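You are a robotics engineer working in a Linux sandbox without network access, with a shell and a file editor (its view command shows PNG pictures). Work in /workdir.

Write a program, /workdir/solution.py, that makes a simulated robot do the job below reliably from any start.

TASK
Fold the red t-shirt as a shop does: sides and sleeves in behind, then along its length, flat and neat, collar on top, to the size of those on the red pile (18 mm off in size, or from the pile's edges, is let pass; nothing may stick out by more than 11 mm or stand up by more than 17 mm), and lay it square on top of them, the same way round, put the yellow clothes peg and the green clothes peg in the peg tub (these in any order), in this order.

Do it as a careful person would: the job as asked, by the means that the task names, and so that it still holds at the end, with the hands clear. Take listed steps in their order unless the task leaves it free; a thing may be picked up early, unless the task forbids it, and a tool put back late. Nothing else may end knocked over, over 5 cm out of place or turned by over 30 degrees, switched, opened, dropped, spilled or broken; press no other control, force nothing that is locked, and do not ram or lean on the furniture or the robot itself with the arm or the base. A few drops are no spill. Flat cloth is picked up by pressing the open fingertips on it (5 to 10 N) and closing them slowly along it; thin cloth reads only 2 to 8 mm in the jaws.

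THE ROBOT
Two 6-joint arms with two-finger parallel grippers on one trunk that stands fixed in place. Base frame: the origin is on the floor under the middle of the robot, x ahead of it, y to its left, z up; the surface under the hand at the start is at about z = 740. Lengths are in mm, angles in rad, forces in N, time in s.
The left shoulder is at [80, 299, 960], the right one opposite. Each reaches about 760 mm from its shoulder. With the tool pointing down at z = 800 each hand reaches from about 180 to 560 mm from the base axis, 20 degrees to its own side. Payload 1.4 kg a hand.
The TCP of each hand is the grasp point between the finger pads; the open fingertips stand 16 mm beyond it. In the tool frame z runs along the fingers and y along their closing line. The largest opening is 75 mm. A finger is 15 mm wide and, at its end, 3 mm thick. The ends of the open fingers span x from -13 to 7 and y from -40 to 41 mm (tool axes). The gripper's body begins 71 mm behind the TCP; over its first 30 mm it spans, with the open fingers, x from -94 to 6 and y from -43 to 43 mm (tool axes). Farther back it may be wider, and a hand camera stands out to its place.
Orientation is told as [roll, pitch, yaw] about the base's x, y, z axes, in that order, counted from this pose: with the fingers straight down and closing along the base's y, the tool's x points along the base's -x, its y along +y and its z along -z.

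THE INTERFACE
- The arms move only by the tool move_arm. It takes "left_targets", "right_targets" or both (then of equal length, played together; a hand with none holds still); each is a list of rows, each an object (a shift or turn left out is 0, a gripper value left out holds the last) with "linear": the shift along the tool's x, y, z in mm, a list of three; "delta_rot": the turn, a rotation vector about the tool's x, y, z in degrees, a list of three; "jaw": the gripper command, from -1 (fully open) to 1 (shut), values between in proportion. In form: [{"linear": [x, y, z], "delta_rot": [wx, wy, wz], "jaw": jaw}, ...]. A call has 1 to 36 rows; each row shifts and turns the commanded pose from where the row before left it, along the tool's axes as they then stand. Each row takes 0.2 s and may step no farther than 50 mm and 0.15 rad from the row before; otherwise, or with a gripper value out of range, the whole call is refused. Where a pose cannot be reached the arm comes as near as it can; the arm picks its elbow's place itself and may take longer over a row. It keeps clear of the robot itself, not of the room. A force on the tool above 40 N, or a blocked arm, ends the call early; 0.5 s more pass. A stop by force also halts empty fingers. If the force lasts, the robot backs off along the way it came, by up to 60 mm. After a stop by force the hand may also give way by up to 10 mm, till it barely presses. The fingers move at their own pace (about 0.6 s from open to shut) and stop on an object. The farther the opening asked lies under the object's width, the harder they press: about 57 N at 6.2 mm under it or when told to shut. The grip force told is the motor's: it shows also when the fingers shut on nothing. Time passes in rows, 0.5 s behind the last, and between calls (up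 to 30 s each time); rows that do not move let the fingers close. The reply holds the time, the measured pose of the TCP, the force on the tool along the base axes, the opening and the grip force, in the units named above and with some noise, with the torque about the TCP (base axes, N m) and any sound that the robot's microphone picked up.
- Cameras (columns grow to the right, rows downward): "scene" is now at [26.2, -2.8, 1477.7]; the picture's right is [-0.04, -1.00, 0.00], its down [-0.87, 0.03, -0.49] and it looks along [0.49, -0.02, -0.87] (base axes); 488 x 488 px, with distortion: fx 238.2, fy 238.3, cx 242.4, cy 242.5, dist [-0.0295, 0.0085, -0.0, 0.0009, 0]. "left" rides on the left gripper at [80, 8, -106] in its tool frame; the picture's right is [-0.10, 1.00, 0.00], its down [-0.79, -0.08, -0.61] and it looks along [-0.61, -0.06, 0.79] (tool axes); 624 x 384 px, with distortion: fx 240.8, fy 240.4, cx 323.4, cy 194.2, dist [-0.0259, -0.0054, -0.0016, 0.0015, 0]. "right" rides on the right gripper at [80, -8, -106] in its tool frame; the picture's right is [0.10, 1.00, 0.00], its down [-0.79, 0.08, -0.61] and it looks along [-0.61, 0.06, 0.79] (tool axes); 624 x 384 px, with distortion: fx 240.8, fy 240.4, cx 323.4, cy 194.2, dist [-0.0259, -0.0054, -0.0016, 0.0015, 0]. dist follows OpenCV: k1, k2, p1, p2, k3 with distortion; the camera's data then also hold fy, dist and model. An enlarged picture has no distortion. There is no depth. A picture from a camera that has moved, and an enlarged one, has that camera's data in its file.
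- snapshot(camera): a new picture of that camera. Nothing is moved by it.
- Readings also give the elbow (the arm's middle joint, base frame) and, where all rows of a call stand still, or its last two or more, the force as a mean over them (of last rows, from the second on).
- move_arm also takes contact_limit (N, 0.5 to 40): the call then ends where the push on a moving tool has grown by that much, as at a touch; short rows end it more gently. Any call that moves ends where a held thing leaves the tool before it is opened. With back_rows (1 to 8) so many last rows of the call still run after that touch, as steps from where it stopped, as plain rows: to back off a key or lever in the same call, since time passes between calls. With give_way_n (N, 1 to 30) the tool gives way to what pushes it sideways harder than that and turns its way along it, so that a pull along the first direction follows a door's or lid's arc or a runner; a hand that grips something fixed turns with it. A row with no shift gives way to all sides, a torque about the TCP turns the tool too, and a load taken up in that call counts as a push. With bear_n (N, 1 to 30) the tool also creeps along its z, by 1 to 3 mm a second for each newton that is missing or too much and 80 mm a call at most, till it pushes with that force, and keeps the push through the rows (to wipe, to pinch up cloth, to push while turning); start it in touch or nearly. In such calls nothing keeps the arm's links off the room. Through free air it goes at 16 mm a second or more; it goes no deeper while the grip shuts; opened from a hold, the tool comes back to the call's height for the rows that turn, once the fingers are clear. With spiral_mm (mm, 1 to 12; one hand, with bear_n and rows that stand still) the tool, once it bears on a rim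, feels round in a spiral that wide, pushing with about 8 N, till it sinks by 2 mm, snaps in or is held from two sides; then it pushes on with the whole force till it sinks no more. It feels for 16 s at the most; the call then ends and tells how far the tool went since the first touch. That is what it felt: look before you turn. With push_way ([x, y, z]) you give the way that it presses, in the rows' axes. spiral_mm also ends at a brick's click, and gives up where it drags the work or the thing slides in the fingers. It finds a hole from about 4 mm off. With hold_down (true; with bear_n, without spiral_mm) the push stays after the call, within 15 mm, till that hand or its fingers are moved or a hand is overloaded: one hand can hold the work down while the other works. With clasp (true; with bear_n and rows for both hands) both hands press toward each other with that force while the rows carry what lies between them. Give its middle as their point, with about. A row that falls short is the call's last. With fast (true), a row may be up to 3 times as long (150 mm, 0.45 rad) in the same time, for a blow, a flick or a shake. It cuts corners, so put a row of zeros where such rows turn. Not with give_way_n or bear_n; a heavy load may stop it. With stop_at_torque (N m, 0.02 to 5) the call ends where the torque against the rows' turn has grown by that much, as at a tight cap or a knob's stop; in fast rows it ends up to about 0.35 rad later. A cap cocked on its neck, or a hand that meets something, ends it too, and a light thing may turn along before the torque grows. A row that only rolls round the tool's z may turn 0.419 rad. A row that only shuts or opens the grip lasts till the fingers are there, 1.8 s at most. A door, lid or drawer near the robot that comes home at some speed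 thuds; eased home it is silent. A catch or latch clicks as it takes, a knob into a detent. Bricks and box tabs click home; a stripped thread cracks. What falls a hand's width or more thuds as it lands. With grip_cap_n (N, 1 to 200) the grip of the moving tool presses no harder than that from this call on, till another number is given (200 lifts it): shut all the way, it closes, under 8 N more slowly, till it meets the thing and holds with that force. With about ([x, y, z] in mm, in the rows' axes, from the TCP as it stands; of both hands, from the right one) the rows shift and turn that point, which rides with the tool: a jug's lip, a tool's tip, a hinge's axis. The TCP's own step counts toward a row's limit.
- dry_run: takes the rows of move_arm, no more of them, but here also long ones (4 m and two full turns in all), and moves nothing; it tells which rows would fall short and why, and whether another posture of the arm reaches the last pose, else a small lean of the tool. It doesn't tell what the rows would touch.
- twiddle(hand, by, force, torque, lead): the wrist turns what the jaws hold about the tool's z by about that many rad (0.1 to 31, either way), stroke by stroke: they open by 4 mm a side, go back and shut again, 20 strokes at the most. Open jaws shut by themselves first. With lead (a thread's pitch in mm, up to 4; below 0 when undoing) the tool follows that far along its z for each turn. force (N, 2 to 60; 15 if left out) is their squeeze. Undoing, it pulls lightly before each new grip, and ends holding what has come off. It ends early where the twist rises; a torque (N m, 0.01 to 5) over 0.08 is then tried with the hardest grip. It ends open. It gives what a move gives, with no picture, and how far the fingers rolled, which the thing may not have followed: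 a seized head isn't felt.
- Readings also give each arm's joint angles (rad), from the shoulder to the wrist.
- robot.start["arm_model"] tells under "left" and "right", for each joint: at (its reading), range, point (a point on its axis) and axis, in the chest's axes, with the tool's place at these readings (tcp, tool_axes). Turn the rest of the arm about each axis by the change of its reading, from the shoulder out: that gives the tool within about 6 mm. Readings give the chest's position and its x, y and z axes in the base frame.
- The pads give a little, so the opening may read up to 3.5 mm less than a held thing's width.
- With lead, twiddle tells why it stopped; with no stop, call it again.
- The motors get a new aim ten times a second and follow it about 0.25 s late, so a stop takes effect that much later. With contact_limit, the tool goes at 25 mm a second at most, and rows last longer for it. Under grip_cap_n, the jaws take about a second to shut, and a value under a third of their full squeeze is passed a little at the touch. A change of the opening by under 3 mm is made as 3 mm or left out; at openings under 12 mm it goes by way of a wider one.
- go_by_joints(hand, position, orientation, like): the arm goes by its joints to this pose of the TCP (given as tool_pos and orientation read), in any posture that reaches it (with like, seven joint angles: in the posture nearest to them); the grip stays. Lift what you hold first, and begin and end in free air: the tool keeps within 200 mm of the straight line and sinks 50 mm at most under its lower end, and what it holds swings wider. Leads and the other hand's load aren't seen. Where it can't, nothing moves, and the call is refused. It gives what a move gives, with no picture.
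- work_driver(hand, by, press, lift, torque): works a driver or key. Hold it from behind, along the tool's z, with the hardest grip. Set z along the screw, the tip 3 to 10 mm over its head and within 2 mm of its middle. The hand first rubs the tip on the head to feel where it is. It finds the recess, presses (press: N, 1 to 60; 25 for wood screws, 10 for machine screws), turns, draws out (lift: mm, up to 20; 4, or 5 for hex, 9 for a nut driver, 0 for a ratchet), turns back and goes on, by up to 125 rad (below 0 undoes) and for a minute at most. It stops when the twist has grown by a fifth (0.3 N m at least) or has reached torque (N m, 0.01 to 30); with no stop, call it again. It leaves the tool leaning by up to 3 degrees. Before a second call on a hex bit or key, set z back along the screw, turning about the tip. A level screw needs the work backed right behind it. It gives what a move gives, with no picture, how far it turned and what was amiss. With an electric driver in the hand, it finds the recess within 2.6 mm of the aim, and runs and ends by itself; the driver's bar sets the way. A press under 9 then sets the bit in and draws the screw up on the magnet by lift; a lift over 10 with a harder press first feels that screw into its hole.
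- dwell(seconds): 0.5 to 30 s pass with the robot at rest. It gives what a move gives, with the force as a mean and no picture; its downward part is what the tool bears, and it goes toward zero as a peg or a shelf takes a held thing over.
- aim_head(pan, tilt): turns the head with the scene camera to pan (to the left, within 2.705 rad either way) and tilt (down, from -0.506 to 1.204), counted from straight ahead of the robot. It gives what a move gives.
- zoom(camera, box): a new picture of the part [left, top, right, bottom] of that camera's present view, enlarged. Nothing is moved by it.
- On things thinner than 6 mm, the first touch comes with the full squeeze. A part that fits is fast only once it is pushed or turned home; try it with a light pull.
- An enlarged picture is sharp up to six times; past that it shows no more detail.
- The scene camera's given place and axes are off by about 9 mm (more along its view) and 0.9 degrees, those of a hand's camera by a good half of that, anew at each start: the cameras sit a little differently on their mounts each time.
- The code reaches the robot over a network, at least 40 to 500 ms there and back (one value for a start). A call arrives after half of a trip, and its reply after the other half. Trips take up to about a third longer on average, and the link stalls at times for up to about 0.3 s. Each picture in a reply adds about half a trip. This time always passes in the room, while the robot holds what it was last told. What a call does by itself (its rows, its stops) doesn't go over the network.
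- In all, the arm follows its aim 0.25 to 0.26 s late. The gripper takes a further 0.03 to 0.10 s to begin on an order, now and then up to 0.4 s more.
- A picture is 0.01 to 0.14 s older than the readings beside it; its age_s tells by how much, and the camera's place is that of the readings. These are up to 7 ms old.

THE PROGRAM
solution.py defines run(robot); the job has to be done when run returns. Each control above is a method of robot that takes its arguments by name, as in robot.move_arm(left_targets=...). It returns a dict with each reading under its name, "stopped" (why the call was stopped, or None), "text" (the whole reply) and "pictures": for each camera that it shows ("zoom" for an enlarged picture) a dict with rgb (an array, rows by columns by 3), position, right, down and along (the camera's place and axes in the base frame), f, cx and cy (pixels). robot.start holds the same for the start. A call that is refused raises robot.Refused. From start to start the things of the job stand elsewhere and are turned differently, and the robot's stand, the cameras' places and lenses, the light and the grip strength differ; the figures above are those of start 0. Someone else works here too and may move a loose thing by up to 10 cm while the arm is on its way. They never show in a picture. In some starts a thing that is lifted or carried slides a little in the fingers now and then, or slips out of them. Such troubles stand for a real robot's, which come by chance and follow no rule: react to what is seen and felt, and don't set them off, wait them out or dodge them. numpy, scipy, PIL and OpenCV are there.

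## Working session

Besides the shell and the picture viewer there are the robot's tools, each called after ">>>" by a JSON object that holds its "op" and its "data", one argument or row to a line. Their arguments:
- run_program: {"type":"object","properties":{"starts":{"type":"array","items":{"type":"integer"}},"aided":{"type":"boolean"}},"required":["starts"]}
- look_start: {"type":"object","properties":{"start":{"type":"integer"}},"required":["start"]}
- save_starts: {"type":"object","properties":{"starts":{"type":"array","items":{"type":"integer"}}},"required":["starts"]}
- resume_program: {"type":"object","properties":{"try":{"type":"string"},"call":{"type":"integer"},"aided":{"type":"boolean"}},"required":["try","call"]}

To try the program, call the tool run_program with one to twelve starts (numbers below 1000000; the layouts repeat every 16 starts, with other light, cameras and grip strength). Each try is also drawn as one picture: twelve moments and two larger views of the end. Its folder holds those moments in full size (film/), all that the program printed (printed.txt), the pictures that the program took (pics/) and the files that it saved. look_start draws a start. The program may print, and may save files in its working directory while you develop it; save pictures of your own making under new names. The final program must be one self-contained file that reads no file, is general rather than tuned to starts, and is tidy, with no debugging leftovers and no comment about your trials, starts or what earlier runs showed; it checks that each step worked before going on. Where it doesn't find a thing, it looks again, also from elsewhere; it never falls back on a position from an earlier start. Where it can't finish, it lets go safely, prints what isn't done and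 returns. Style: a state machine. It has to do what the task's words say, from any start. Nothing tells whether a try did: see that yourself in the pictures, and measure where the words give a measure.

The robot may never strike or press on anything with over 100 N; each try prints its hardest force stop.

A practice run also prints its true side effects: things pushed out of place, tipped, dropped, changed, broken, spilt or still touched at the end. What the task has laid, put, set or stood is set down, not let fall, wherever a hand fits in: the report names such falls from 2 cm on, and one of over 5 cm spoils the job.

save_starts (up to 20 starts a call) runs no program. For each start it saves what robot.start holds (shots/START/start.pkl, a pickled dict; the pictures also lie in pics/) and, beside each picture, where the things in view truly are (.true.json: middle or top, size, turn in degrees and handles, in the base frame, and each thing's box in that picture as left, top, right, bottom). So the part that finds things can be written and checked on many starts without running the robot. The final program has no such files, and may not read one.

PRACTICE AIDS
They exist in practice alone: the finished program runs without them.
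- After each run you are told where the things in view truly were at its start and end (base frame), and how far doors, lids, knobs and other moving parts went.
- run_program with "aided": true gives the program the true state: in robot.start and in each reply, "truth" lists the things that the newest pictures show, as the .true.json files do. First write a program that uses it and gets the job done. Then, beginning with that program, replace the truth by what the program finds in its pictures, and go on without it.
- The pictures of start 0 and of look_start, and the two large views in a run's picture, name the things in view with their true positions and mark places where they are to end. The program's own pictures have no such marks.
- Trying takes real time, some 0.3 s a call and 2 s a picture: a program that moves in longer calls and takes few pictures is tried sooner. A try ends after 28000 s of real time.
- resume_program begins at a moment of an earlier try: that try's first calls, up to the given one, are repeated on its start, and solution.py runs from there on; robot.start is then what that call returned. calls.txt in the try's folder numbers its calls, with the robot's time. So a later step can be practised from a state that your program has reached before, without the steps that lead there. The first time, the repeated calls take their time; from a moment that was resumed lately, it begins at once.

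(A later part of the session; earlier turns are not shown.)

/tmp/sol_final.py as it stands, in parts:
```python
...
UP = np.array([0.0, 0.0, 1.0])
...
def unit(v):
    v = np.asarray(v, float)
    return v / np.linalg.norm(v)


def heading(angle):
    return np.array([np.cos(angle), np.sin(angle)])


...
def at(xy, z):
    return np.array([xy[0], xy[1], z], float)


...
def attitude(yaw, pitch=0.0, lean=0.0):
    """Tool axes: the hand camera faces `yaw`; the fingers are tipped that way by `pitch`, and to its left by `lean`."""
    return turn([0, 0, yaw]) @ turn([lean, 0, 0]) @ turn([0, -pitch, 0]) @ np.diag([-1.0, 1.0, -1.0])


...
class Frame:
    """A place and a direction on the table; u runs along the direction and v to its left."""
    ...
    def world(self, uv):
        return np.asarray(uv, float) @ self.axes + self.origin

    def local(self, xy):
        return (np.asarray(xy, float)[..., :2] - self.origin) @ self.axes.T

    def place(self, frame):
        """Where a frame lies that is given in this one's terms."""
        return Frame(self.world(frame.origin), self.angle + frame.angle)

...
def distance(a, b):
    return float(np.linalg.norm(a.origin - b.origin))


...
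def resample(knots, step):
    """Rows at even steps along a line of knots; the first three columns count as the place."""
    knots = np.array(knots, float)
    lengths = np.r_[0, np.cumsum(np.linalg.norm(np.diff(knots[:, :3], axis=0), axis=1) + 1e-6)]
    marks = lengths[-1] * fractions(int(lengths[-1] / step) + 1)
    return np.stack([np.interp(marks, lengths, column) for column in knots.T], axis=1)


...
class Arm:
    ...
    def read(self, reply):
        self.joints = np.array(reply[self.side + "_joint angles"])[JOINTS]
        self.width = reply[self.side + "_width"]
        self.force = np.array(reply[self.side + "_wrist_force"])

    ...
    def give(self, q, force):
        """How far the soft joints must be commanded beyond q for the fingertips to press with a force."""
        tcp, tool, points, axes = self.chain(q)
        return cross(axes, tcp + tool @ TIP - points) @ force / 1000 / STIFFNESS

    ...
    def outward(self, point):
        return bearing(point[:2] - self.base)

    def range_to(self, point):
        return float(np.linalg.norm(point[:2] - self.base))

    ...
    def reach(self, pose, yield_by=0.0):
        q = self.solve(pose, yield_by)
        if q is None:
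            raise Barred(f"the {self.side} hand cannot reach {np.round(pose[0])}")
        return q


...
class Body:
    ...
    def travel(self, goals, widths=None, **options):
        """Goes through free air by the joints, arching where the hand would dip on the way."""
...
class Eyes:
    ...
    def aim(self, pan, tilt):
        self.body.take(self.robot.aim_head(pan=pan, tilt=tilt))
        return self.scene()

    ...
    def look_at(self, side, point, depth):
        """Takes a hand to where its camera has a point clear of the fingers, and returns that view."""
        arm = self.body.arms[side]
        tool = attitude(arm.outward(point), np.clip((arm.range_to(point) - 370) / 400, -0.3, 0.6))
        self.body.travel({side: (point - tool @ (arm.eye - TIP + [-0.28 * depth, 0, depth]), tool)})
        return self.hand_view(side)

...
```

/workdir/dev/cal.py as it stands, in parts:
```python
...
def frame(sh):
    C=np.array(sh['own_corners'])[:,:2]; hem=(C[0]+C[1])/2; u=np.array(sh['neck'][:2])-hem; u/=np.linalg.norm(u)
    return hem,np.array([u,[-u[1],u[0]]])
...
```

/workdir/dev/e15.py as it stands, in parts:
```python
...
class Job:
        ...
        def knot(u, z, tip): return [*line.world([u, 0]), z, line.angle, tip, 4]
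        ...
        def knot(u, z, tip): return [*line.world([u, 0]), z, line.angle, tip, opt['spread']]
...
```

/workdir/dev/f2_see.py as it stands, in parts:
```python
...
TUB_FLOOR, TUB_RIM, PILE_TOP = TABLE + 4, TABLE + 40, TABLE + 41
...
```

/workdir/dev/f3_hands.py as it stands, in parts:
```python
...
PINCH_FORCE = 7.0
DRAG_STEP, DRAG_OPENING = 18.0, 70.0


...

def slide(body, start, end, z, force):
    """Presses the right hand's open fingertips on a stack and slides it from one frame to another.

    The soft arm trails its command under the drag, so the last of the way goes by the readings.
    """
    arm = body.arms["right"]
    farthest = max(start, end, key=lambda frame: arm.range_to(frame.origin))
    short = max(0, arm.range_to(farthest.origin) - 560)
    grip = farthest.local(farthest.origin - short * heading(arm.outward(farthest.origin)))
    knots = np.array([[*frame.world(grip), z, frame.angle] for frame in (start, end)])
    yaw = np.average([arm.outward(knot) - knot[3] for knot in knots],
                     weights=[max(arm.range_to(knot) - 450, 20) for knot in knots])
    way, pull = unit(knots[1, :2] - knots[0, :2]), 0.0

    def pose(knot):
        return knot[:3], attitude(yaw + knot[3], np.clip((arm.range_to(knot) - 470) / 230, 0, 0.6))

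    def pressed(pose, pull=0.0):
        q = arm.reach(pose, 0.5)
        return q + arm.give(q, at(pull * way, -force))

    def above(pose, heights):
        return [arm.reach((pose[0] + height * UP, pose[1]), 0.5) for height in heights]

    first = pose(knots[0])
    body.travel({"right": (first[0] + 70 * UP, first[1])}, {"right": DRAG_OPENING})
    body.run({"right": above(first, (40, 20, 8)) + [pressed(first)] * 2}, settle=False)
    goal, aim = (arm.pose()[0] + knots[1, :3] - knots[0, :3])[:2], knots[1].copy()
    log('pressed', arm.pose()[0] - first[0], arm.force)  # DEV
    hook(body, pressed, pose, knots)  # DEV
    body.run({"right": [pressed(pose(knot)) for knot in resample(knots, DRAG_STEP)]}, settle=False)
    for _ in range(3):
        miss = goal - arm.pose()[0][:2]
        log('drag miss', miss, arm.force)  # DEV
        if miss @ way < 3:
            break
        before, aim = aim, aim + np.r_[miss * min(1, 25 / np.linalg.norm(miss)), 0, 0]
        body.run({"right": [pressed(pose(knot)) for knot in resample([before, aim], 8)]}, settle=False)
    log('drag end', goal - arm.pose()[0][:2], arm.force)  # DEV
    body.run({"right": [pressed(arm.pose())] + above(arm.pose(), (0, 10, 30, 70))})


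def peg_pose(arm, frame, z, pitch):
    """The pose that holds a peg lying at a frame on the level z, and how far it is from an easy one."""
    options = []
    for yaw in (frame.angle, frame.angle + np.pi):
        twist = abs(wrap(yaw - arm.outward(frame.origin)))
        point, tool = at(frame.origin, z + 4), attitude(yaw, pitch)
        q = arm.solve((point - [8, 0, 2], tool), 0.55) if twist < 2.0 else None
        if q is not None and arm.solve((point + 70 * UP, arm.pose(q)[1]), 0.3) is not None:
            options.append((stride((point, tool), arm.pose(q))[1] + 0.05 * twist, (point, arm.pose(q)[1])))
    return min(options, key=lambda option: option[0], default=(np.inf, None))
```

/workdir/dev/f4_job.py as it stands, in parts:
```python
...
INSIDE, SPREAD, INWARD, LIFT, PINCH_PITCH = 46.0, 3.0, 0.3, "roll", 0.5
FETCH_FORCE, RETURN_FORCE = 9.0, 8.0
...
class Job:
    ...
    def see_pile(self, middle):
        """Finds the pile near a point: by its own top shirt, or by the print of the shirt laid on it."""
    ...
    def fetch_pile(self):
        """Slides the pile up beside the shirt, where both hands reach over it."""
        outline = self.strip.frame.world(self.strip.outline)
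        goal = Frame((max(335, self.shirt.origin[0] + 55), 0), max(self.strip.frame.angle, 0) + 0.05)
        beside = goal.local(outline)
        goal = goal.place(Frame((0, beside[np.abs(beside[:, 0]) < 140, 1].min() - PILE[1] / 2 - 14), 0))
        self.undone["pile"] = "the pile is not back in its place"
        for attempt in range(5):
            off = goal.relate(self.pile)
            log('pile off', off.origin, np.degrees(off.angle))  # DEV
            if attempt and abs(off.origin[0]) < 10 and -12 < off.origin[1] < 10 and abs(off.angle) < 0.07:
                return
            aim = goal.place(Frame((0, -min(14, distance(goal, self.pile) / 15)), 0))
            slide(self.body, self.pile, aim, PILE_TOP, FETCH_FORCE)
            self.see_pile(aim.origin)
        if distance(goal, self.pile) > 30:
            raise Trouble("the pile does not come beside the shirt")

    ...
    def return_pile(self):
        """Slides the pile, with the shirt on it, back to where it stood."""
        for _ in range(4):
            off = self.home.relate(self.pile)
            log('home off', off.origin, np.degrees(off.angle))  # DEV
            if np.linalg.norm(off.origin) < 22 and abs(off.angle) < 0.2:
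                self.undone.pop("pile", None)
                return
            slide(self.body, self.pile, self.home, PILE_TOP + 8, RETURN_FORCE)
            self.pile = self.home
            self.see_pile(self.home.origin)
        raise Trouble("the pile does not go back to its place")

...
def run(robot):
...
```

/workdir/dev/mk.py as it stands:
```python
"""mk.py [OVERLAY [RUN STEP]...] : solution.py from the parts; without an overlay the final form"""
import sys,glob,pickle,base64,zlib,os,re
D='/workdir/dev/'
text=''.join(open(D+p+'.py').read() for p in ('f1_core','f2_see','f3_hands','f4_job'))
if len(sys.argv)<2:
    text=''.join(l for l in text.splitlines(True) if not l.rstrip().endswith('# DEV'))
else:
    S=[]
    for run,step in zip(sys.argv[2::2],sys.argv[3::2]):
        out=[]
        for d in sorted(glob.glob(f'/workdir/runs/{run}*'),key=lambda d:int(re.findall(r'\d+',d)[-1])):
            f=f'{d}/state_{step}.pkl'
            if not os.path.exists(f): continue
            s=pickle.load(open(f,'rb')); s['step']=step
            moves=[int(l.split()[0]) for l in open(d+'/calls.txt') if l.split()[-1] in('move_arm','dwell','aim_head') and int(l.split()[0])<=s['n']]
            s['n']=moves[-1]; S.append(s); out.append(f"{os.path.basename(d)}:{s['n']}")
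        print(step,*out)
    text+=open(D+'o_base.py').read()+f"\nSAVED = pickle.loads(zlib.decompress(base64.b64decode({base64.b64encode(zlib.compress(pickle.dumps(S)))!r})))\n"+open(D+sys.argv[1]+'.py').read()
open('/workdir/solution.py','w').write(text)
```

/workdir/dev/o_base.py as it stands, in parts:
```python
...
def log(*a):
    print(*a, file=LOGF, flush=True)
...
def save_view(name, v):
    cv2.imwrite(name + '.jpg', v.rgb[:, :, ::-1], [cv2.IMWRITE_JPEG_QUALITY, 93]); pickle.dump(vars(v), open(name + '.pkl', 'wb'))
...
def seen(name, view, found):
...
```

```bash
cd /workdir; for d in runs/030_start*; do echo "== $d"; grep -E "^(MODE|HOOK|DRAG|TROUBLE)" $d/log.txt | cut -c1-130; done
```

```text
== runs/030_start0
MODE dwell layout 0
HOOK dwell [ 350.7 -534.8   -3.2   -8.9]
DRAG 9 d 75 slip [1. 1.] off [ 5.1 -5.6] 2.7
DRAG 9 d 75 slip [-1.1 -2. ] off [-1.2  0.5] 0.3
DRAG 9 d 75 slip [0. 1.] off [ 4.1 -3.8] 0.8
DRAG 9 d 75 slip [0. 0.] off [-1.1  0.3] -0.7
== runs/030_start10
MODE steps layout 10
HOOK steps [ 369.9 -645.1    3.    -0.9]
HOOK step 6 [ 369.9 -645.1    3.    -0.9] hand [ 362.8 -643.1  780.3] [-2.1 -2.4 10.8]
HOOK step 12 [ 370.9 -645.1    2.    -0.9] hand [ 363.5 -642.5  781.2] [-4.8  0.5  9. ]
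HOOK step 18 [ 370.9 -645.1    2.    -0.9] hand [ 363.  -641.7  780.4] [-2.1 -2.8 10.4]
HOOK step 24 [ 370.9 -645.1    2.    -0.9] hand [ 363.2 -641.6  781.2] [ 1.1 -6.1 10.1]
HOOK step 30 [ 370.9 -645.1    2.    -0.9] hand [ 363.9 -640.7  781.8] [-0.1 -4.3 10.9]
HOOK step 36 [ 372.7 -641.     2.1   -1.9] hand [ 365.5 -637.2  781.9] [-0.9 -6.1  9.2]
DRAG 9 d 75 slip [-1.9 -2.1] off [ 6.4 -9.1] 1.0
DRAG 9 d 75 slip [-0.  1.] off [1.6 0.6] 0.5
DRAG 9 d 75 slip [ 0. -1.] off [ 4.2 -9.5] 0.5
DRAG 9 d 75 slip [0. 0.] off [1.4 3.4] 0.2
== runs/030_start16
MODE steps layout 0
HOOK steps [ 350.2 -540.9   -3.3   -8.9]
HOOK step 6 [ 350.2 -540.9   -3.3   -8.9] hand [ 347.5 -537.3  776.8] [0.4 0.9 7.3]
HOOK step 12 [ 350.2 -540.9   -3.3   -8.9] hand [ 347.3 -536.2  776.4] [ 1.2 -2.9  8.5]
HOOK step 18 [ 350.2 -540.9   -3.3   -8.9] hand [ 347.5 -534.9  776.9] [-1.3 -2.7  7.7]
HOOK step 24 [ 350.2 -540.9   -3.3   -8.9] hand [ 348.  -535.2  777.9] [ 0.3 -4.9  8.5]
HOOK step 30 [ 352.5 -533.    -3.3   -8.9] hand [ 350.  -526.2  777.6] [ 0.1 -4.2  7.5]
HOOK step 36 [ 352.6 -529.    -2.3   -8.9] hand [ 350.8 -522.1  778. ] [ 0.  -5.5  8.3]
DRAG 9 d 75 slip [-0.3 -8. ] off [ 4.2 -7.1] 2.7
DRAG 9 d 75 slip [-0. -1.] off [-2.5  5.8] 0.0
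DRAG 9 d 75 slip [0. 1.] off [ 3.3 -9.7] 2.7
DRAG 9 d 75 slip [-1.1 -2. ] off [-2.   6.5] 0.3
== runs/030_start20
MODE dwell layout 4
HOOK dwell [ 353.5 -728.5   -3.3   -9.9]
DRAG 9 d 125 slip [ 0.9 -4. ] off [  5.4 -13.1] 4.4
DRAG 9 d 125 slip [-2.1 -1.9] off [ 11.1 -28.9] 1.5
DRAG 9 d 125 slip [ 0.9 -3. ] off [  1.5 -10.3] 0.4
DRAG 9 d 125 slip [-1.  0.] off [  5.8 -17.6] -0.8
== runs/030_start23
MODE back layout 7
HOOK back [ 351.7 -585.9   -3.8  -13.1]
HOOK step -12 [ 351.8 -586.9   -3.8  -12.1] hand [ 348.3 -586.9  781.3] [-1.5  4.9  9.3]
HOOK step -24 [ 351.8 -586.9   -3.8  -12.1] hand [ 348.9 -588.9  783.3] [-0.2  6.9 10.4]
HOOK step 0 [ 351.8 -586.9   -3.8  -13.1] hand [ 349.4 -586.7  780.9] [ 3.4 -2.6 12.2]
DRAG 9 d 65 slip [ 0. -2.] off [ 8.3 -8.4] 1.6
DRAG 9 d 65 slip [-0.  1.] off [-0.4 -1. ] 1.5
DRAG 9 d 65 slip [0. 0.] off [ 6.9 -4.3] 0.9
DRAG 9 d 65 slip [-0.  1.] off [-4.2  6.3] 0.7
== runs/030_start26
MODE dwell layout 10
HOOK dwell [ 366.6 -643.2    3.    -0.9]
DRAG 9 d 75 slip [ -5.6 -13.2] off [ 3.4 -6. ] 2.0
DRAG 9 d 75 slip [1. 0.] off [3.8 7.7] 1.6
DRAG 9 d 75 slip [-1. -1.] off [ 5.9 -9. ] 1.3
DRAG 9 d 75 slip [1.9 4.1] off [2.2 2.9] 1.4
== runs/030_start36
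MODE back layout 4
HOOK back [ 351.8 -729.6   -3.3   -9.9]
HOOK step -12 [ 351.8 -729.6   -3.3   -9.9] hand [ 345.2 -723.7  776.6] [-0.1  2.6 10.7]
HOOK step -24 [ 351.8 -729.6   -3.3  -10.9] hand [ 345.1 -724.7  776.4] [ 1.2  2.9 12. ]
HOOK step 0 [ 351.8 -729.6   -3.3  -10.9] hand [ 346.5 -723.2  777.9] [-3.6  6.2  6.4]
DRAG 9 d 120 slip [ 0.8 -7. ] off [  3.3 -11.7] 2.2
DRAG 9 d 120 slip [0. 0.] off [-7.9 27.8] 1.9
DRAG 9 d 120 slip [0. 0.] off [  4.3 -10.2] 1.8
DRAG 9 d 120 slip [0. 1.] off [-7.2 26.5] 0.2
== runs/030_start39
MODE dwell layout 7
HOOK dwell [ 345.  -587.5   -3.9  -12. ]
DRAG 9 d 60 slip [-0.9 -8. ] off [10.5 -7.3] 3.0
DRAG 9 d 60 slip [-0.  4.] off [-2.4  5.1] 0.9
DRAG 9 d 60 slip [-0.  0.] off [ 7.6 -5.4] 0.2
DRAG 9 d 60 slip [ 0. -0.] off [-2.9  4.6] 0.1
== runs/030_start4
MODE dwell layout 4
HOOK dwell [ 351.  -729.3   -3.3   -9.9]
DRAG 9 d 120 slip [ 2.  -0.1] off [  5.9 -13.9] 4.5
DRAG 9 d 120 slip [-3.1 -1.9] off [ 12. -27.] 1.4
DRAG 9 d 120 slip [-0.1 -2. ] off [-0.9 -4. ] -0.1
DRAG 9 d 120 slip [-0.1 -2. ] off [ 0.5 -8.1] -3.0
== runs/030_start42
MODE back layout 10
HOOK back [ 364.9 -644.5    3.1   -1.9]
HOOK step -12 [ 364.9 -644.5    3.1   -1.9] hand [ 354.5 -643.3  781.2] [-1.5  4.2 10.5]
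HOOK step -24 [ 364.9 -644.5    3.1   -1.9] hand [ 353.6 -644.7  782.2] [ 0.7  3.1 10.9]
HOOK step 0 [ 364.9 -644.5    3.1   -1.9] hand [ 356.3 -641.2  781.4] [0.5 0.5 9.2]
DRAG 9 d 75 slip [-0.9 -2. ] off [  4.3 -11.2] 1.7
DRAG 9 d 75 slip [-0.  1.] off [1.9 5.1] 0.6
DRAG 9 d 75 slip [ 0. -1.] off [ 4.5 -9.6] 0.5
DRAG 9 d 75 slip [ 0. -0.] off [2.7 5.3] 0.7
== runs/030_start5
MODE back layout 5
HOOK back [ 470.6 -688.8   -5.    -5. ]
HOOK step -12 [ 470.6 -688.8   -5.    -5. ] hand [ 458.7 -681.   779.5] [ 1.   1.  12.7]
HOOK step -24 [ 470.6 -688.8   -5.    -5. ] hand [ 458.6 -682.7  780.9] [-0.2  3.5 15.4]
HOOK step 0 [ 470.6 -688.8   -5.    -5. ] hand [ 459.9 -680.4  780.6] [-3.4  4.2  9. ]
DRAG 9 d 55 slip [ 3.9 -7. ] off [0.  1.9] 1.6
DRAG 9 d 55 slip [-1.  2.] off [ 14.9 -12.7] 1.3
DRAG 9 d 55 slip [ 1. -1.] off [ 8.6 -4.1] 1.5
DRAG 9 d 55 slip [-1.  1.] off [ 12.4 -14.2] 0.8
== runs/030_start7
MODE steps layout 7
HOOK steps [ 354.2 -584.4   -3.8  -12.1]
HOOK step 6 [ 354.2 -584.4   -3.8  -12.1] hand [ 353.4 -579.2  781.1] [ 2.2 -1.1 10.2]
HOOK step 12 [ 354.2 -584.4   -3.8  -12.1] hand [ 353.5 -578.7  780.7] [ 0.7 -2.9  9.9]
HOOK step 18 [ 354.2 -584.4   -3.8  -12.1] hand [ 353.9 -578.3  780.4] [ 0.8 -2.5  8.9]
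HOOK step 24 [ 354.2 -583.4   -3.8  -13.1] hand [ 354.  -577.6  780.8] [-1.  -3.1  8.9]
HOOK step 30 [ 355.2 -582.4   -4.8  -13.1] hand [ 355.  -576.3  781.1] [-1.6 -4.2  9. ]
HOOK step 36 [ 357.1 -577.3   -3.7  -14.1] hand [ 357.  -570.4  781.3] [-0.6 -5.5 10.1]
DRAG 9 d 65 slip [ 0.1 -3. ] off [ 8.5 -6.6] 1.6
DRAG 9 d 65 slip [-0.1  4. ] off [-2.   2.9] 0.8
DRAG 9 d 65 slip [-1. -0.] off [ 8.4 -6.7] 0.8
DRAG 9 d 65 slip [1. 0.] off [-1.9  6.8] 0.8
```

```bash
cd /workdir; for s in 4 20 36 5 10; do echo "== $s"; grep -E "^(pressed|drag|DRAG|TROUBLE)" runs/030_start$s/log.txt | cut -c1-130; done
```

```text
== 4
pressed [-5.2  7.2 -3.1] [ 2.3 -1.   9.4]
drag miss [-7.9 21.6] [ 2.6 -4.5  8.6]
drag miss [-5.3  5.5] [ 3.5 -4.6  7.8]
drag miss [-4.5  4.6] [ 2.5 -4.5  8.5]
drag end [-4.   4.6] [ 2.5 -5.   8.5]
DRAG 9 d 120 slip [ 2.  -0.1] off [  5.9 -13.9] 4.5
pressed [-3.6  3.1 -3. ] [-1.3  1.3  6.5]
drag miss [  8.7 -44.8] [ 0.7  5.2 11.1]
drag miss [  9.6 -21.5] [ 2.3  2.5 12.9]
drag miss [  9.8 -21.7] [-2.1  8.2 16.3]
drag end [-4.4 25.1] [-2.8  6.4 13.4]
DRAG 9 d 120 slip [-3.1 -1.9] off [ 12. -27.] 1.4
pressed [-6.9  6.9 -3.5] [ 0.   0.7 10.1]
drag miss [-10.4  23.3] [ 2.  -4.8  7.7]
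drag miss [-5.1  5.9] [ 1.4 -2.9  6. ]
drag miss [-4.8  5. ] [ 4.2 -4.9  8.9]
drag end [-0.4 -0.5] [ 3.4 -4.6  8.7]
DRAG 9 d 120 slip [-0.1 -2. ] off [-0.9 -4. ] -0.1
pressed [-3.7  3.2 -2.2] [-1.4  1.5  6.8]
drag miss [ 11.4 -43.9] [ 3.6  0.6 13.6]
drag miss [ 10.6 -26.3] [-3.8  8.5 12.1]
drag miss [ 10.9 -24.7] [-4.   9.6 16.5]
drag end [  8.2 -18. ] [-2.   8.1 18.4]
DRAG 9 d 120 slip [-0.1 -2. ] off [ 0.5 -8.1] -3.0
== 20
pressed [-5.7  6.7 -2.9] [-2.1  3.1  8.7]
drag miss [-8.1 21.5] [ 3.6 -5.3  8.8]
drag miss [-5.3  5.1] [ 1.  -2.2  8. ]
drag miss [-4.8  4.6] [ 3.  -3.9  8.6]
drag end [-4.5  4.8] [ 3.7 -3.7  6.9]
DRAG 9 d 125 slip [ 0.9 -4. ] off [  5.4 -13.1] 4.4
pressed [-3.7  3.8 -2.3] [-0.1  1.2  4.7]
drag miss [ 10.1 -42.1] [ 0.   4.1 11.5]
drag miss [  9.6 -27.5] [-3.5 10.2 11.7]
drag miss [  9.4 -26. ] [-0.5  6.4 16.8]
drag end [-0.1 10.1] [-1.8  7.  14.1]
DRAG 9 d 125 slip [-2.1 -1.9] off [ 11.1 -28.9] 1.5
pressed [-6.1  6.5 -2.3] [-2.7  5.1  7.9]
drag miss [-10.1  23.3] [ 3.5 -5.1  8.7]
drag miss [-4.7  5.5] [ 0.8 -2.7  6.8]
drag miss [-5.   3.8] [ 3.5 -4.8  9.1]
drag end [-4.4  4.4] [ 4.9 -4.3  9. ]
DRAG 9 d 125 slip [ 0.9 -3. ] off [  1.5 -10.3] 0.4
pressed [-3.   3.1 -3.8] [ 1.7 -1.9  7.8]
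drag miss [ 10.5 -44. ] [ 1.8  3.2 11.4]
drag miss [ 10.5 -26.8] [ 2.9  1.8 15. ]
drag miss [ 10.3 -26.4] [ 1.   5.9 17.3]
drag end [ 4.5 -4.9] [-0.5  5.1 15.6]
DRAG 9 d 125 slip [-1.  0.] off [  5.8 -17.6] -0.8
== 36
pressed [-4.4  6.2 -3.5] [ 3.6 -4.2  9.9]
drag miss [-6.3 21.3] [-0.3 -3.2  8.5]
drag miss [-5.5  3.9] [ 1.9 -4.   7.7]
drag miss [-4.2  3. ] [ 1.3 -4.   7.5]
drag end [-3.8  2.7] [ 4.2 -4.4  8.4]
DRAG 9 d 120 slip [ 0.8 -7. ] off [  3.3 -11.7] 2.2
pressed [-3.4  3.1 -2.9] [0.4 0.3 5.6]
drag miss [  9.9 -41.3] [ 1.2  3.7 10.8]
drag miss [  8.9 -23.4] [-0.9  4.7 11.4]
drag miss [  8.5 -22.5] [ 1.2  3.7 16.8]
drag end [  8.9 -21. ] [-0.6  8.7 21.3]
DRAG 9 d 120 slip [0. 0.] off [-7.9 27.8] 1.9
pressed [-5.5  5.1 -4.2] [ 3.5 -2.9 10.4]
drag miss [-6.2 18.9] [ 0.9 -2.8  6.3]
drag miss [-4.1  3.9] [ 0.  -2.5  6.8]
drag miss [-3.3  2.9] [ 2.8 -3.1  8.7]
drag end [-3.3  2.9] [ 2.8 -3.1  8.7]
DRAG 9 d 120 slip [0. 0.] off [  4.3 -10.2] 1.8
pressed [-2.8  2.8 -3.4] [-1.5  1.5  6. ]
drag miss [ 10.  -41.7] [ 0.2  4.3 11.7]
drag miss [  8.7 -23. ] [ 0.3  3.3 13.5]
drag miss [  9.5 -22.1] [ 0.   6.8 15.7]
drag end [  9.7 -21.6] [-2.6 10.2 21.8]
DRAG 9 d 120 slip [0. 1.] off [-7.2 26.5] 0.2
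== 5
pressed [-6.6  5.  -1.3] [-1.8  2.4 11.2]
drag miss [-10.7  27.9] [-1.8 -2.4  8. ]
drag miss [-10.3   7.7] [-1.1 -3.3  7.2]
drag miss [-7.1  3.5] [ 1.4 -2.6  9.1]
drag end [ 0.2 -6.7] [ 1.9 -2.1  5.4]
DRAG 9 d 55 slip [ 3.9 -7. ] off [0.  1.9] 1.6
pressed [-2.1  3.2 -0.1] [-1.9  1.1  7.7]
drag miss [  4.  -28.9] [-1.   4.8 11.6]
drag miss [  4.  -26.6] [-0.1  6.7 17.4]
drag miss [-4.9 19.1] [-1.5  5.3 13. ]
drag end [-4.9 19.1] [-1.5  5.3 13. ]
DRAG 9 d 55 slip [-1.  2.] off [ 14.9 -12.7] 1.3
pressed [-4.3  4.3 -0.5] [-0.2  0.5 10.4]
drag miss [-14.7  31.2] [-1.5 -1.9  6.5]
drag miss [-12.3  11.2] [ 2.8 -4.8  8. ]
drag miss [-5.4  2.4] [ 3.2 -3.6  6.6]
drag end [-4.8  2.2] [ 3.6 -3.8  7.8]
DRAG 9 d 55 slip [ 1. -1.] off [ 8.6 -4.1] 1.5
pressed [-1.3  1.9 -1.3] [ 1.5 -0.1 10.1]
drag miss [ -1.1 -25.9] [ 1.7  2.4 11.6]
drag miss [  0.5 -23.8] [-0.7  8.6 16.9]
drag miss [-1.9 19.8] [-0.7  5.4 13. ]
drag end [-1.9 19.8] [-0.7  5.4 13. ]
DRAG 9 d 55 slip [-1.  1.] off [ 12.4 -14.2] 0.8
== 10
pressed [-4.6  2.9 -0.3] [-0.2  1.6 11.4]
drag miss [-11.7  28.5] [-1.6 -3.5  8.1]
drag miss [-10.4   8.1] [-0.8 -3.7  7.4]
drag miss [-6.8  2.1] [ 0.2 -4.6  7.7]
drag end [-6.8  2.1] [ 0.2 -4.6  7.7]
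DRAG 9 d 75 slip [-1.9 -2.1] off [ 6.4 -9.1] 1.0
pressed [-3.5  1.3 -1.2] [ 0.2  0.8 11.3]
drag miss [ -1.8 -23.5] [-2.9  7.8  8.3]
drag miss [-0.  -7.8] [ 2.3  4.6 11.9]
drag miss [1.1 2.4] [ 0.3  4.  11.4]
drag end [1.1 2.4] [ 0.3  4.  11.4]
DRAG 9 d 75 slip [-0.  1.] off [1.6 0.6] 0.5
pressed [-5.8  4.1 -0.8] [-0.7  1.8 11.2]
drag miss [-14.3  25.7] [ 0.5 -5.3  8.6]
drag miss [-12.4   9.4] [ 1.4 -3.1  8.2]
drag miss [-6.   3.2] [ 2.3 -3.5  7.9]
drag end [-6.2  2.3] [ 3.8 -4.8  8. ]
DRAG 9 d 75 slip [ 0. -1.] off [ 4.2 -9.5] 0.5
pressed [-4.6  3.7 -1.5] [-0.6  1.4 10.6]
drag miss [ -1.9 -21.3] [-2.3  6.7 10.2]
drag miss [ -0.2 -10. ] [ 1.9  4.6 11.7]
drag miss [ 2.  -0.4] [ 2.1  3.1 11.6]
drag end [ 2.  -0.4] [ 2.1  3.1 11.6]
DRAG 9 d 75 slip [0. 0.] off [1.4 3.4] 0.2
```

```bash
cd /workdir; python3 - <<'E'
s=open('dev/f3_hands.py').read()
old=s[s.index("def slide(body"):s.index("def peg_pose")]
new='''def slide(body, start, end, z, force):
    """Presses the right hand's open fingertips on a stack and slides it from one frame to another.

    The soft arm is commanded ahead by the pull that this takes; where it still falls short, it pulls harder.
    """
    arm = body.arms["right"]
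    farthest = max(start, end, key=lambda frame: arm.range_to(frame.origin))
    short = max(0, arm.range_to(farthest.origin) - 560)
    grip = farthest.local(farthest.origin - short * heading(arm.outward(farthest.origin)))
    knots = np.array([[*frame.world(grip), z, frame.angle] for frame in (start, end)])
    yaw = np.average([arm.outward(knot) - knot[3] for knot in knots],
                     weights=[max(arm.range_to(knot) - 450, 20) for knot in knots])
    way, pull = unit(knots[1, :2] - knots[0, :2]), 0.3 * (force + 3.5)
    knots[1, :2] += 4 * way

    def pose(knot):
        return knot[:3], attitude(yaw + knot[3], np.clip((arm.range_to(knot) - 470) / 230, 0, 0.6))

    def pressed(pose, pull=0.0):
        q = arm.reach(pose, 0.5)
        return q + arm.give(q, at(pull * way, -force))

    def above(pose, heights):
        return [arm.reach((pose[0] + height * UP, pose[1]), 0.5) for height in heights]

    first = pose(knots[0])
    body.travel({"right": (first[0] + 70 * UP, first[1])}, {"right": 70})
    body.run({"right": above(first, (40, 20, 8)) + [pressed(first)] * 2}, settle=False)
    goal = (arm.pose()[0] + knots[1, :3] - knots[0, :3])[:2]
    log('pressed', arm.pose()[0] - first[0], arm.force)  # DEV
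    path = [pressed(pose(knot), pull) for knot in resample(knots, 16)]
    body.run({"right": [pressed(first, share * pull) for share in (0.4, 0.8)] + path}, settle=False)
    for _ in range(3):
        miss = (goal - arm.pose()[0][:2]) @ way
        log('drag miss', goal - arm.pose()[0][:2], round(pull, 1), arm.force)  # DEV
        if miss < 5:
            break
        pull += min(miss, 12) / 9
        body.run({"right": [pressed(pose(knots[1]), pull)] * 2}, settle=False)
    log('drag end', goal - arm.pose()[0][:2], arm.force)  # DEV
    body.run({"right": [pressed(arm.pose())] + above(arm.pose(), (0, 10, 30, 70))})


'''
s=s.replace(old,new).replace("DRAG_STEP, DRAG_OPENING = 18.0, 70.0\n","")
open('dev/f3_hands.py','w').write(s)
s=open('dev/f4_job.py').read()
s=s.replace('''            slide(self.body, self.pile, self.home, PILE_TOP + 8, RETURN_FORCE)
            self.pile = self.home
            self.see_pile(self.home.origin)
''','''            aim = Frame(self.home.origin + 6 * unit(self.pile.origin - self.home.origin), self.home.angle)
            slide(self.body, self.pile, aim, PILE_TOP + 8, RETURN_FORCE)
            self.pile = aim
            self.see_pile(aim.origin)
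''').replace("np.linalg.norm(off.origin) < 22 and","np.linalg.norm(off.origin) < 26 and")
s=s.replace("aim = goal.place(Frame((0, -min(14, distance(goal, self.pile) / 15)), 0))","aim = goal.place(Frame((0, -min(4, distance(goal, self.pile) / 40)), 0))")
open('dev/f4_job.py','w').write(s)
E
cat > dev/o_var.py <<'E'

def setup(job):
    v = {0: 0, 1: 1, 2: 2, 3: 3, 4: 4, 5: 5, 6: 0, 7: 1, 8: 2, 9: 3, 12: 4, 15: 5}.get(job.lay, 0)
    globals().update(INSIDE=48.0, LIFT=['roll', 'peel', 'straight'][v % 3], INWARD=[0.3, 0.0][v // 3])
    log('VARIANT', job.lay, INSIDE, LIFT, INWARD)
def after(job, state):
    if state in ('lay_on_pile',): pass
    if state == 'check_shirt':
        v = job.eyes.look_at('right', at(job.pile.origin, 790), 260); save_view('close', v)
        t = job.body.robot.seen.get('red t-shirt'); log('TRUTH', t, job.body.robot.piles)
E
python3 dev/mk.py o_var; cd dev; timeout 500 python3 t_fake.py 0 5 12 2>&1 | tail -8
```

```text
0
t 155.59999999999988 undone []
5
t 181.09999999999872 undone []
12
t 178.29999999999887 undone []
```

>>> {"op": "run_program", "data": {
  "starts": [0,1,2,3,4,5,6,7,8,9,12,15],
  "aided": true
}}

```text
start 0: the program ran to its end; ended at 283 s after 244 calls; force stops 0; side effects: none; picture: runs/031_start0/film.png
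truly, at the start (base frame, mm): red t-shirt middle [457.0, -104.0, 742.0], its own corners (two of the hem, then the upper outer ends) [[197.0, 78.0, 742.0], [197.0, -286.0, 743.0], [584.0, -378.0, 742.0], [584.0, 170.0, 742.0]], the middle of its top edge [681.0, -104.0, 742.0], 100% lying open; yellow clothes peg middle [304.0, 363.0, 748.0], turned 162.0 degrees; tub top [435.0, 290.0, 744.0], turned -90.0 degrees; green clothes peg middle [339.0, 225.0, 748.0], turned -67.0 degrees; peg tub middle [435.0, 290.0, 760.0], turned -90.0 degrees
truly, at the end (base frame, mm): red t-shirt middle [360.0, -510.0, 794.0], its own corners (two of the hem, then the upper outer ends) [[456.0, -485.0, 786.0], [480.0, -534.0, 793.0], [408.0, -470.0, 797.0], [395.0, -570.0, 802.0]], the middle of its top edge [474.0, -521.0, 793.0], 26% lying open; yellow clothes peg middle [407.0, 289.0, 752.0], turned 89.0 degrees; tub top [430.0, 290.0, 744.0], turned -90.0 degrees; green clothes peg middle [447.0, 291.0, 752.0], turned -90.0 degrees; folded red t-shirt middle [371.0, -506.0, 771.0], turned -90.0 degrees; folded red t-shirt middle [368.0, -519.0, 750.0], turned -93.0 degrees; peg tub middle [430.0, 290.0, 760.0], turned -90.0 degrees
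t 282.8 undone []

start 1: the program ran to its end; ended at 277 s after 217 calls; force stops 0; side effects: none; picture: runs/031_start1/film.png
truly, at the start (base frame, mm): red t-shirt middle [448.0, -185.0, 742.0], its own corners (two of the hem, then the upper outer ends) [[186.0, -6.0, 742.0], [191.0, -371.0, 743.0], [578.0, -458.0, 742.0], [571.0, 91.0, 742.0]], the middle of its top edge [672.0, -182.0, 742.0], 100% lying open; yellow clothes peg middle [345.0, 145.0, 748.0], turned -109.0 degrees; tub top [435.0, 190.0, 744.0], turned -90.0 degrees; green clothes peg middle [238.0, 128.0, 748.0], turned 124.0 degrees; peg tub middle [435.0, 190.0, 760.0], turned -90.0 degrees
truly, at the end (base frame, mm): red t-shirt middle [360.0, -569.0, 794.0], its own corners (two of the hem, then the upper outer ends) [[486.0, -519.0, 787.0], [468.0, -596.0, 788.0], [409.0, -542.0, 799.0], [387.0, -620.0, 800.0]], the middle of its top edge [464.0, -559.0, 783.0], 26% lying open; yellow clothes peg middle [418.0, 194.0, 752.0], turned -91.0 degrees; tub top [436.0, 189.0, 744.0], turned -89.0 degrees; green clothes peg middle [451.0, 190.0, 752.0], turned 90.0 degrees; folded red t-shirt middle [366.0, -566.0, 771.0], turned -85.0 degrees; folded red t-shirt middle [368.0, -585.0, 750.0], turned -88.0 degrees; peg tub middle [436.0, 189.0, 760.0], turned -89.0 degrees
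t 276.7 undone []

start 2: the program ran to its end; ended at 363 s after 239 calls; force stops 0; side effects: none; picture: runs/031_start2/film.png
truly, at the start (base frame, mm): red t-shirt middle [507.0, -250.0, 742.0], its own corners (two of the hem, then the upper outer ends) [[242.0, -75.0, 742.0], [253.0, -439.0, 743.0], [641.0, -521.0, 742.0], [626.0, 28.0, 742.0]], the middle of its top edge [731.0, -244.0, 742.0], 100% lying open; yellow clothes peg middle [382.0, 193.0, 748.0], turned 110.0 degrees; tub top [485.0, 140.0, 744.0], turned -90.0 degrees; green clothes peg middle [364.0, -13.0, 748.0], turned -179.0 degrees; peg tub middle [485.0, 140.0, 760.0], turned -90.0 degrees
truly, at the end (base frame, mm): red t-shirt middle [443.0, -668.0, 797.0], its own corners (two of the hem, then the upper outer ends) [[545.0, -645.0, 783.0], [532.0, -677.0, 791.0], [506.0, -659.0, 794.0], [479.0, -699.0, 806.0]], the middle of its top edge [569.0, -666.0, 783.0], 26% lying open; yellow clothes peg middle [464.0, 145.0, 752.0], turned 89.0 degrees; tub top [484.0, 140.0, 744.0], turned -91.0 degrees; green clothes peg middle [496.0, 145.0, 752.0], turned 92.0 degrees; peg tub middle [484.0, 140.0, 760.0], turned -91.0 degrees; folded red t-shirt middle [457.0, -663.0, 771.0], turned -89.0 degrees; folded red t-shirt middle [455.0, -678.0, 750.0], turned -92.0 degrees
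t 363.0 undone []

start 3: the program ran to its end; ended at 289 s after 243 calls; force stops 0; side effects: none; picture: runs/031_start3/film.png
truly, at the start (base frame, mm): red t-shirt middle [494.0, -245.0, 742.0], its own corners (two of the hem, then the upper outer ends) [[234.0, -63.0, 742.0], [234.0, -427.0, 743.0], [621.0, -520.0, 743.0], [621.0, 29.0, 743.0]], the middle of its top edge [718.0, -245.0, 742.0], 100% lying open; yellow clothes peg middle [335.0, 137.0, 748.0], turned -81.0 degrees; tub top [485.0, 140.0, 744.0], turned -90.0 degrees; green clothes peg middle [342.0, 43.0, 748.0], turned -178.0 degrees; peg tub middle [485.0, 140.0, 760.0], turned -90.0 degrees
truly, at the end (base frame, mm): red t-shirt middle [405.0, -623.0, 793.0], its own corners (two of the hem, then the upper outer ends) [[525.0, -577.0, 785.0], [507.0, -665.0, 793.0], [452.0, -592.0, 794.0], [449.0, -662.0, 800.0]], the middle of its top edge [524.0, -629.0, 782.0], 28% lying open; yellow clothes peg middle [468.0, 141.0, 752.0], turned -91.0 degrees; tub top [485.0, 140.0, 744.0], turned -90.0 degrees; green clothes peg middle [500.0, 146.0, 752.0], turned 93.0 degrees; folded red t-shirt middle [407.0, -626.0, 771.0], turned -88.0 degrees; folded red t-shirt middle [405.0, -634.0, 750.0], turned -91.0 degrees; peg tub middle [485.0, 140.0, 760.0], turned -90.0 degrees
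t 288.9 undone []

start 4: the program ran to its end; ended at 151 s after 156 calls; force stops 0; side effects: none; picture: runs/031_start4/film.png
truly, at the start (base frame, mm): red t-shirt middle [494.0, -295.0, 742.0], its own corners (two of the hem, then the upper outer ends) [[234.0, -113.0, 742.0], [234.0, -477.0, 743.0], [621.0, -569.0, 743.0], [621.0, -21.0, 743.0]], the middle of its top edge [718.0, -295.0, 742.0], 100% lying open; yellow clothes peg middle [322.0, 144.0, 748.0], turned -77.0 degrees; tub top [485.0, 90.0, 744.0], turned -90.0 degrees; green clothes peg middle [310.0, 54.0, 748.0], turned -146.0 degrees; peg tub middle [485.0, 90.0, 760.0], turned -90.0 degrees
truly, at the end (base frame, mm): red t-shirt middle [494.0, -295.0, 742.0], its own corners (two of the hem, then the upper outer ends) [[234.0, -113.0, 742.0], [234.0, -477.0, 743.0], [621.0, -569.0, 743.0], [621.0, -21.0, 743.0]], the middle of its top edge [718.0, -295.0, 742.0], 100% lying open; yellow clothes peg middle [468.0, 92.0, 752.0], turned -90.0 degrees; tub top [486.0, 90.0, 744.0], turned -90.0 degrees; green clothes peg middle [501.0, 98.0, 752.0], turned 93.0 degrees; folded red t-shirt middle [370.0, -723.0, 771.0], turned -92.0 degrees; folded red t-shirt middle [367.0, -733.0, 750.0], turned -95.0 degrees; peg tub middle [486.0, 90.0, 760.0], turned -90.0 degrees
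take_shirt: the left hand cannot get at the shirt
take_shirt: the left hand cannot get at the shirt
t 150.9 undone ['shirt']

start 5: the program ran to its end; ended at 335 s after 262 calls; force stops 0; side effects: none; picture: runs/031_start5/film.png
truly, at the start (base frame, mm): red t-shirt middle [524.0, -289.0, 742.0], its own corners (two of the hem, then the upper outer ends) [[270.0, -99.0, 742.0], [259.0, -464.0, 743.0], [642.0, -567.0, 743.0], [659.0, -19.0, 742.0]], the middle of its top edge [748.0, -296.0, 742.0], 100% lying open; yellow clothes peg middle [337.0, 168.0, 748.0], turned -113.0 degrees; tub top [535.0, 90.0, 744.0], turned -90.0 degrees; green clothes peg middle [391.0, 12.0, 748.0], turned 108.0 degrees; peg tub middle [535.0, 90.0, 760.0], turned -90.0 degrees
truly, at the end (base frame, mm): red t-shirt middle [468.0, -679.0, 793.0], its own corners (two of the hem, then the upper outer ends) [[630.0, -628.0, 775.0], [564.0, -766.0, 795.0], [530.0, -668.0, 794.0], [498.0, -715.0, 805.0]], the middle of its top edge [575.0, -714.0, 793.0], 29% lying open; yellow clothes peg middle [520.0, 92.0, 752.0], turned -90.0 degrees; tub top [535.0, 90.0, 744.0], turned -90.0 degrees; green clothes peg middle [553.0, 89.0, 752.0], turned -89.0 degrees; folded red t-shirt middle [466.0, -674.0, 771.0], turned -107.0 degrees; folded red t-shirt middle [467.0, -696.0, 750.0], turned -109.0 degrees; peg tub middle [535.0, 90.0, 760.0], turned -90.0 degrees
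t 334.6 undone []

start 6: the program ran to its end; ended at 316 s after 221 calls; force stops 0; side effects: none; picture: runs/031_start6/film.png
truly, at the start (base frame, mm): red t-shirt middle [444.0, -245.0, 742.0], its own corners (two of the hem, then the upper outer ends) [[184.0, -63.0, 742.0], [184.0, -427.0, 743.0], [571.0, -520.0, 743.0], [571.0, 29.0, 743.0]], the middle of its top edge [668.0, -245.0, 742.0], 100% lying open; yellow clothes peg middle [217.0, 217.0, 748.0], turned -1.0 degrees; tub top [435.0, 140.0, 744.0], turned -90.0 degrees; green clothes peg middle [281.0, 74.0, 748.0], turned 4.0 degrees; peg tub middle [435.0, 140.0, 760.0], turned -90.0 degrees
truly, at the end (base frame, mm): red t-shirt middle [424.0, -652.0, 794.0], its own corners (two of the hem, then the upper outer ends) [[523.0, -623.0, 783.0], [530.0, -691.0, 787.0], [473.0, -620.0, 794.0], [460.0, -700.0, 805.0]], the middle of its top edge [529.0, -663.0, 789.0], 27% lying open; yellow clothes peg middle [415.0, 141.0, 752.0], turned -90.0 degrees; tub top [435.0, 140.0, 744.0], turned -90.0 degrees; green clothes peg middle [448.0, 142.0, 752.0], turned -90.0 degrees; peg tub middle [435.0, 140.0, 760.0], turned -90.0 degrees; folded red t-shirt middle [436.0, -648.0, 771.0], turned -89.0 degrees; folded red t-shirt middle [434.0, -662.0, 750.0], turned -92.0 degrees
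t 315.5 undone []

start 7: the program ran to its end; ended at 368 s after 313 calls; force stops 0; side effects: none; picture: runs/031_start7/film.png
truly, at the start (base frame, mm): red t-shirt middle [459.0, -194.0, 742.0], its own corners (two of the hem, then the upper outer ends) [[196.0, -17.0, 742.0], [203.0, -382.0, 743.0], [591.0, -466.0, 743.0], [580.0, 83.0, 742.0]], the middle of its top edge [683.0, -189.0, 742.0], 100% lying open; yellow clothes peg middle [282.0, 242.0, 748.0], turned 173.0 degrees; tub top [435.0, 190.0, 744.0], turned -90.0 degrees; green clothes peg middle [350.0, 44.0, 748.0], turned -141.0 degrees; peg tub middle [435.0, 190.0, 760.0], turned -90.0 degrees
truly, at the end (base frame, mm): red t-shirt middle [359.0, -568.0, 794.0], its own corners (two of the hem, then the upper outer ends) [[459.0, -552.0, 783.0], [454.0, -603.0, 799.0], [420.0, -548.0, 798.0], [386.0, -625.0, 796.0]], the middle of its top edge [458.0, -589.0, 785.0], 26% lying open; yellow clothes peg middle [309.0, 224.0, 748.0], turned 147.0 degrees; tub top [435.0, 190.0, 744.0], turned -90.0 degrees; green clothes peg middle [451.0, 197.0, 752.0], turned 92.0 degrees; folded red t-shirt middle [364.0, -558.0, 771.0], turned -99.0 degrees; folded red t-shirt middle [361.0, -574.0, 750.0], turned -102.0 degrees; peg tub middle [435.0, 190.0, 760.0], turned -90.0 degrees
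put_pegs: stopped in row 5 (left hand): the held thing left the tool; the commanded pose is now the measured one
put_pegs: the yellow peg is out of reach
put_pegs: the yellow peg is out of reach
put_pegs: the yellow peg is out of reach
put_pegs: the yellow peg is out of reach
t 367.5 undone ['yellow']

start 8: the program ran to its end; ended at 268 s after 233 calls; force stops 0; side effects: none; picture: runs/031_start8/film.png
truly, at the start (base frame, mm): red t-shirt middle [494.0, -95.0, 742.0], its own corners (two of the hem, then the upper outer ends) [[234.0, 87.0, 742.0], [234.0, -277.0, 743.0], [621.0, -370.0, 743.0], [621.0, 179.0, 743.0]], the middle of its top edge [718.0, -95.0, 742.0], 100% lying open; yellow clothes peg middle [362.0, 314.0, 748.0], turned 3.0 degrees; tub top [485.0, 290.0, 744.0], turned -90.0 degrees; green clothes peg middle [265.0, 125.0, 748.0], turned 168.0 degrees; peg tub middle [485.0, 290.0, 760.0], turned -90.0 degrees; folded red t-shirt middle [361.0, -420.0, 771.0], turned -88.0 degrees
truly, at the end (base frame, mm): red t-shirt middle [358.0, -406.0, 793.0], its own corners (two of the hem, then the upper outer ends) [[460.0, -360.0, 790.0], [465.0, -445.0, 791.0], [409.0, -393.0, 793.0], [392.0, -445.0, 801.0]], the middle of its top edge [478.0, -402.0, 783.0], 28% lying open; yellow clothes peg middle [465.0, 296.0, 752.0], turned -90.0 degrees; tub top [486.0, 290.0, 744.0], turned -90.0 degrees; green clothes peg middle [500.0, 289.0, 752.0], turned 91.0 degrees; folded red t-shirt middle [366.0, -400.0, 771.0], turned -88.0 degrees; folded red t-shirt middle [365.0, -408.0, 750.0], turned -90.0 degrees; peg tub middle [486.0, 290.0, 760.0], turned -90.0 degrees
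t 268.1 undone []

start 9: the program ran to its end; ended at 305 s after 233 calls; force stops 0; side effects: none; picture: runs/031_start9/film.png
truly, at the start (base frame, mm): red t-shirt middle [454.0, -89.0, 742.0], its own corners (two of the hem, then the upper outer ends) [[186.0, 82.0, 742.0], [203.0, -283.0, 743.0], [593.0, -357.0, 742.0], [568.0, 191.0, 742.0]], the middle of its top edge [678.0, -79.0, 742.0], 100% lying open; yellow clothes peg middle [219.0, 344.0, 748.0], turned -113.0 degrees; tub top [435.0, 290.0, 744.0], turned -90.0 degrees; green clothes peg middle [264.0, 244.0, 748.0], turned 26.0 degrees; peg tub middle [435.0, 290.0, 760.0], turned -90.0 degrees
truly, at the end (base frame, mm): red t-shirt middle [355.0, -463.0, 795.0], its own corners (two of the hem, then the upper outer ends) [[458.0, -400.0, 786.0], [481.0, -505.0, 792.0], [406.0, -426.0, 787.0], [398.0, -510.0, 805.0]], the middle of its top edge [464.0, -438.0, 791.0], 26% lying open; yellow clothes peg middle [415.0, 294.0, 752.0], turned 88.0 degrees; tub top [432.0, 289.0, 744.0], turned -92.0 degrees; green clothes peg middle [447.0, 288.0, 752.0], turned 86.0 degrees; folded red t-shirt middle [364.0, -455.0, 771.0], turned -79.0 degrees; peg tub middle [432.0, 289.0, 760.0], turned -92.0 degrees; folded red t-shirt middle [366.0, -458.0, 750.0], turned -81.0 degrees
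t 304.6 undone []

start 12: the program ran to its end; ended at 362 s after 303 calls; force stops 0; side effects: none; picture: runs/031_start12/film.png
truly, at the start (base frame, mm): red t-shirt middle [544.0, -195.0, 742.0], its own corners (two of the hem, then the upper outer ends) [[284.0, -13.0, 742.0], [284.0, -377.0, 743.0], [671.0, -470.0, 743.0], [671.0, 79.0, 743.0]], the middle of its top edge [768.0, -195.0, 742.0], 100% lying open; yellow clothes peg middle [299.0, 234.0, 748.0], turned 112.0 degrees; tub top [486.0, 226.0, 744.0], turned 57.0 degrees; green clothes peg middle [440.0, 34.0, 748.0], turned 178.0 degrees; peg tub middle [486.0, 226.0, 760.0], turned 57.0 degrees
truly, at the end (base frame, mm): red t-shirt middle [594.0, -591.0, 794.0], its own corners (two of the hem, then the upper outer ends) [[721.0, -508.0, 796.0], [708.0, -647.0, 786.0], [638.0, -532.0, 788.0], [629.0, -634.0, 796.0]], the middle of its top edge [705.0, -610.0, 789.0], 27% lying open; yellow clothes peg middle [470.0, 235.0, 752.0], turned -123.0 degrees; tub top [486.0, 226.0, 744.0], turned 57.0 degrees; green clothes peg middle [499.0, 210.0, 752.0], turned -124.0 degrees; peg tub middle [486.0, 226.0, 760.0], turned 57.0 degrees; folded red t-shirt middle [593.0, -588.0, 771.0], turned -90.0 degrees; folded red t-shirt middle [590.0, -597.0, 750.0], turned -93.0 degrees
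return_pile: the pile does not go back to its place
t 362.0 undone []

start 15: the program ran to its end; ended at 313 s after 257 calls; force stops 0; side effects: none; picture: runs/031_start15/film.png
truly, at the start (base frame, mm): red t-shirt middle [515.0, -94.0, 742.0], its own corners (two of the hem, then the upper outer ends) [[259.0, 93.0, 742.0], [252.0, -272.0, 743.0], [637.0, -371.0, 742.0], [647.0, 178.0, 742.0]], the middle of its top edge [739.0, -98.0, 742.0], 100% lying open; yellow clothes peg middle [366.0, 388.0, 748.0], turned -112.0 degrees; tub top [485.0, 290.0, 744.0], turned -90.0 degrees; green clothes peg middle [297.0, 273.0, 748.0], turned 60.0 degrees; peg tub middle [485.0, 290.0, 760.0], turned -90.0 degrees
truly, at the end (base frame, mm): red t-shirt middle [381.0, -474.0, 793.0], its own corners (two of the hem, then the upper outer ends) [[487.0, -438.0, 783.0], [493.0, -493.0, 787.0], [426.0, -426.0, 793.0], [417.0, -532.0, 798.0]], the middle of its top edge [493.0, -466.0, 783.0], 26% lying open; yellow clothes peg middle [465.0, 295.0, 752.0], turned 91.0 degrees; tub top [485.0, 290.0, 744.0], turned -90.0 degrees; green clothes peg middle [501.0, 295.0, 752.0], turned -89.0 degrees; folded red t-shirt middle [387.0, -473.0, 771.0], turned -87.0 degrees; folded red t-shirt middle [388.0, -485.0, 750.0], turned -89.0 degrees; peg tub middle [485.0, 290.0, 760.0], turned -90.0 degrees
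put_pegs: the yellow peg is not in the fingers
t 313.1 undone []
```

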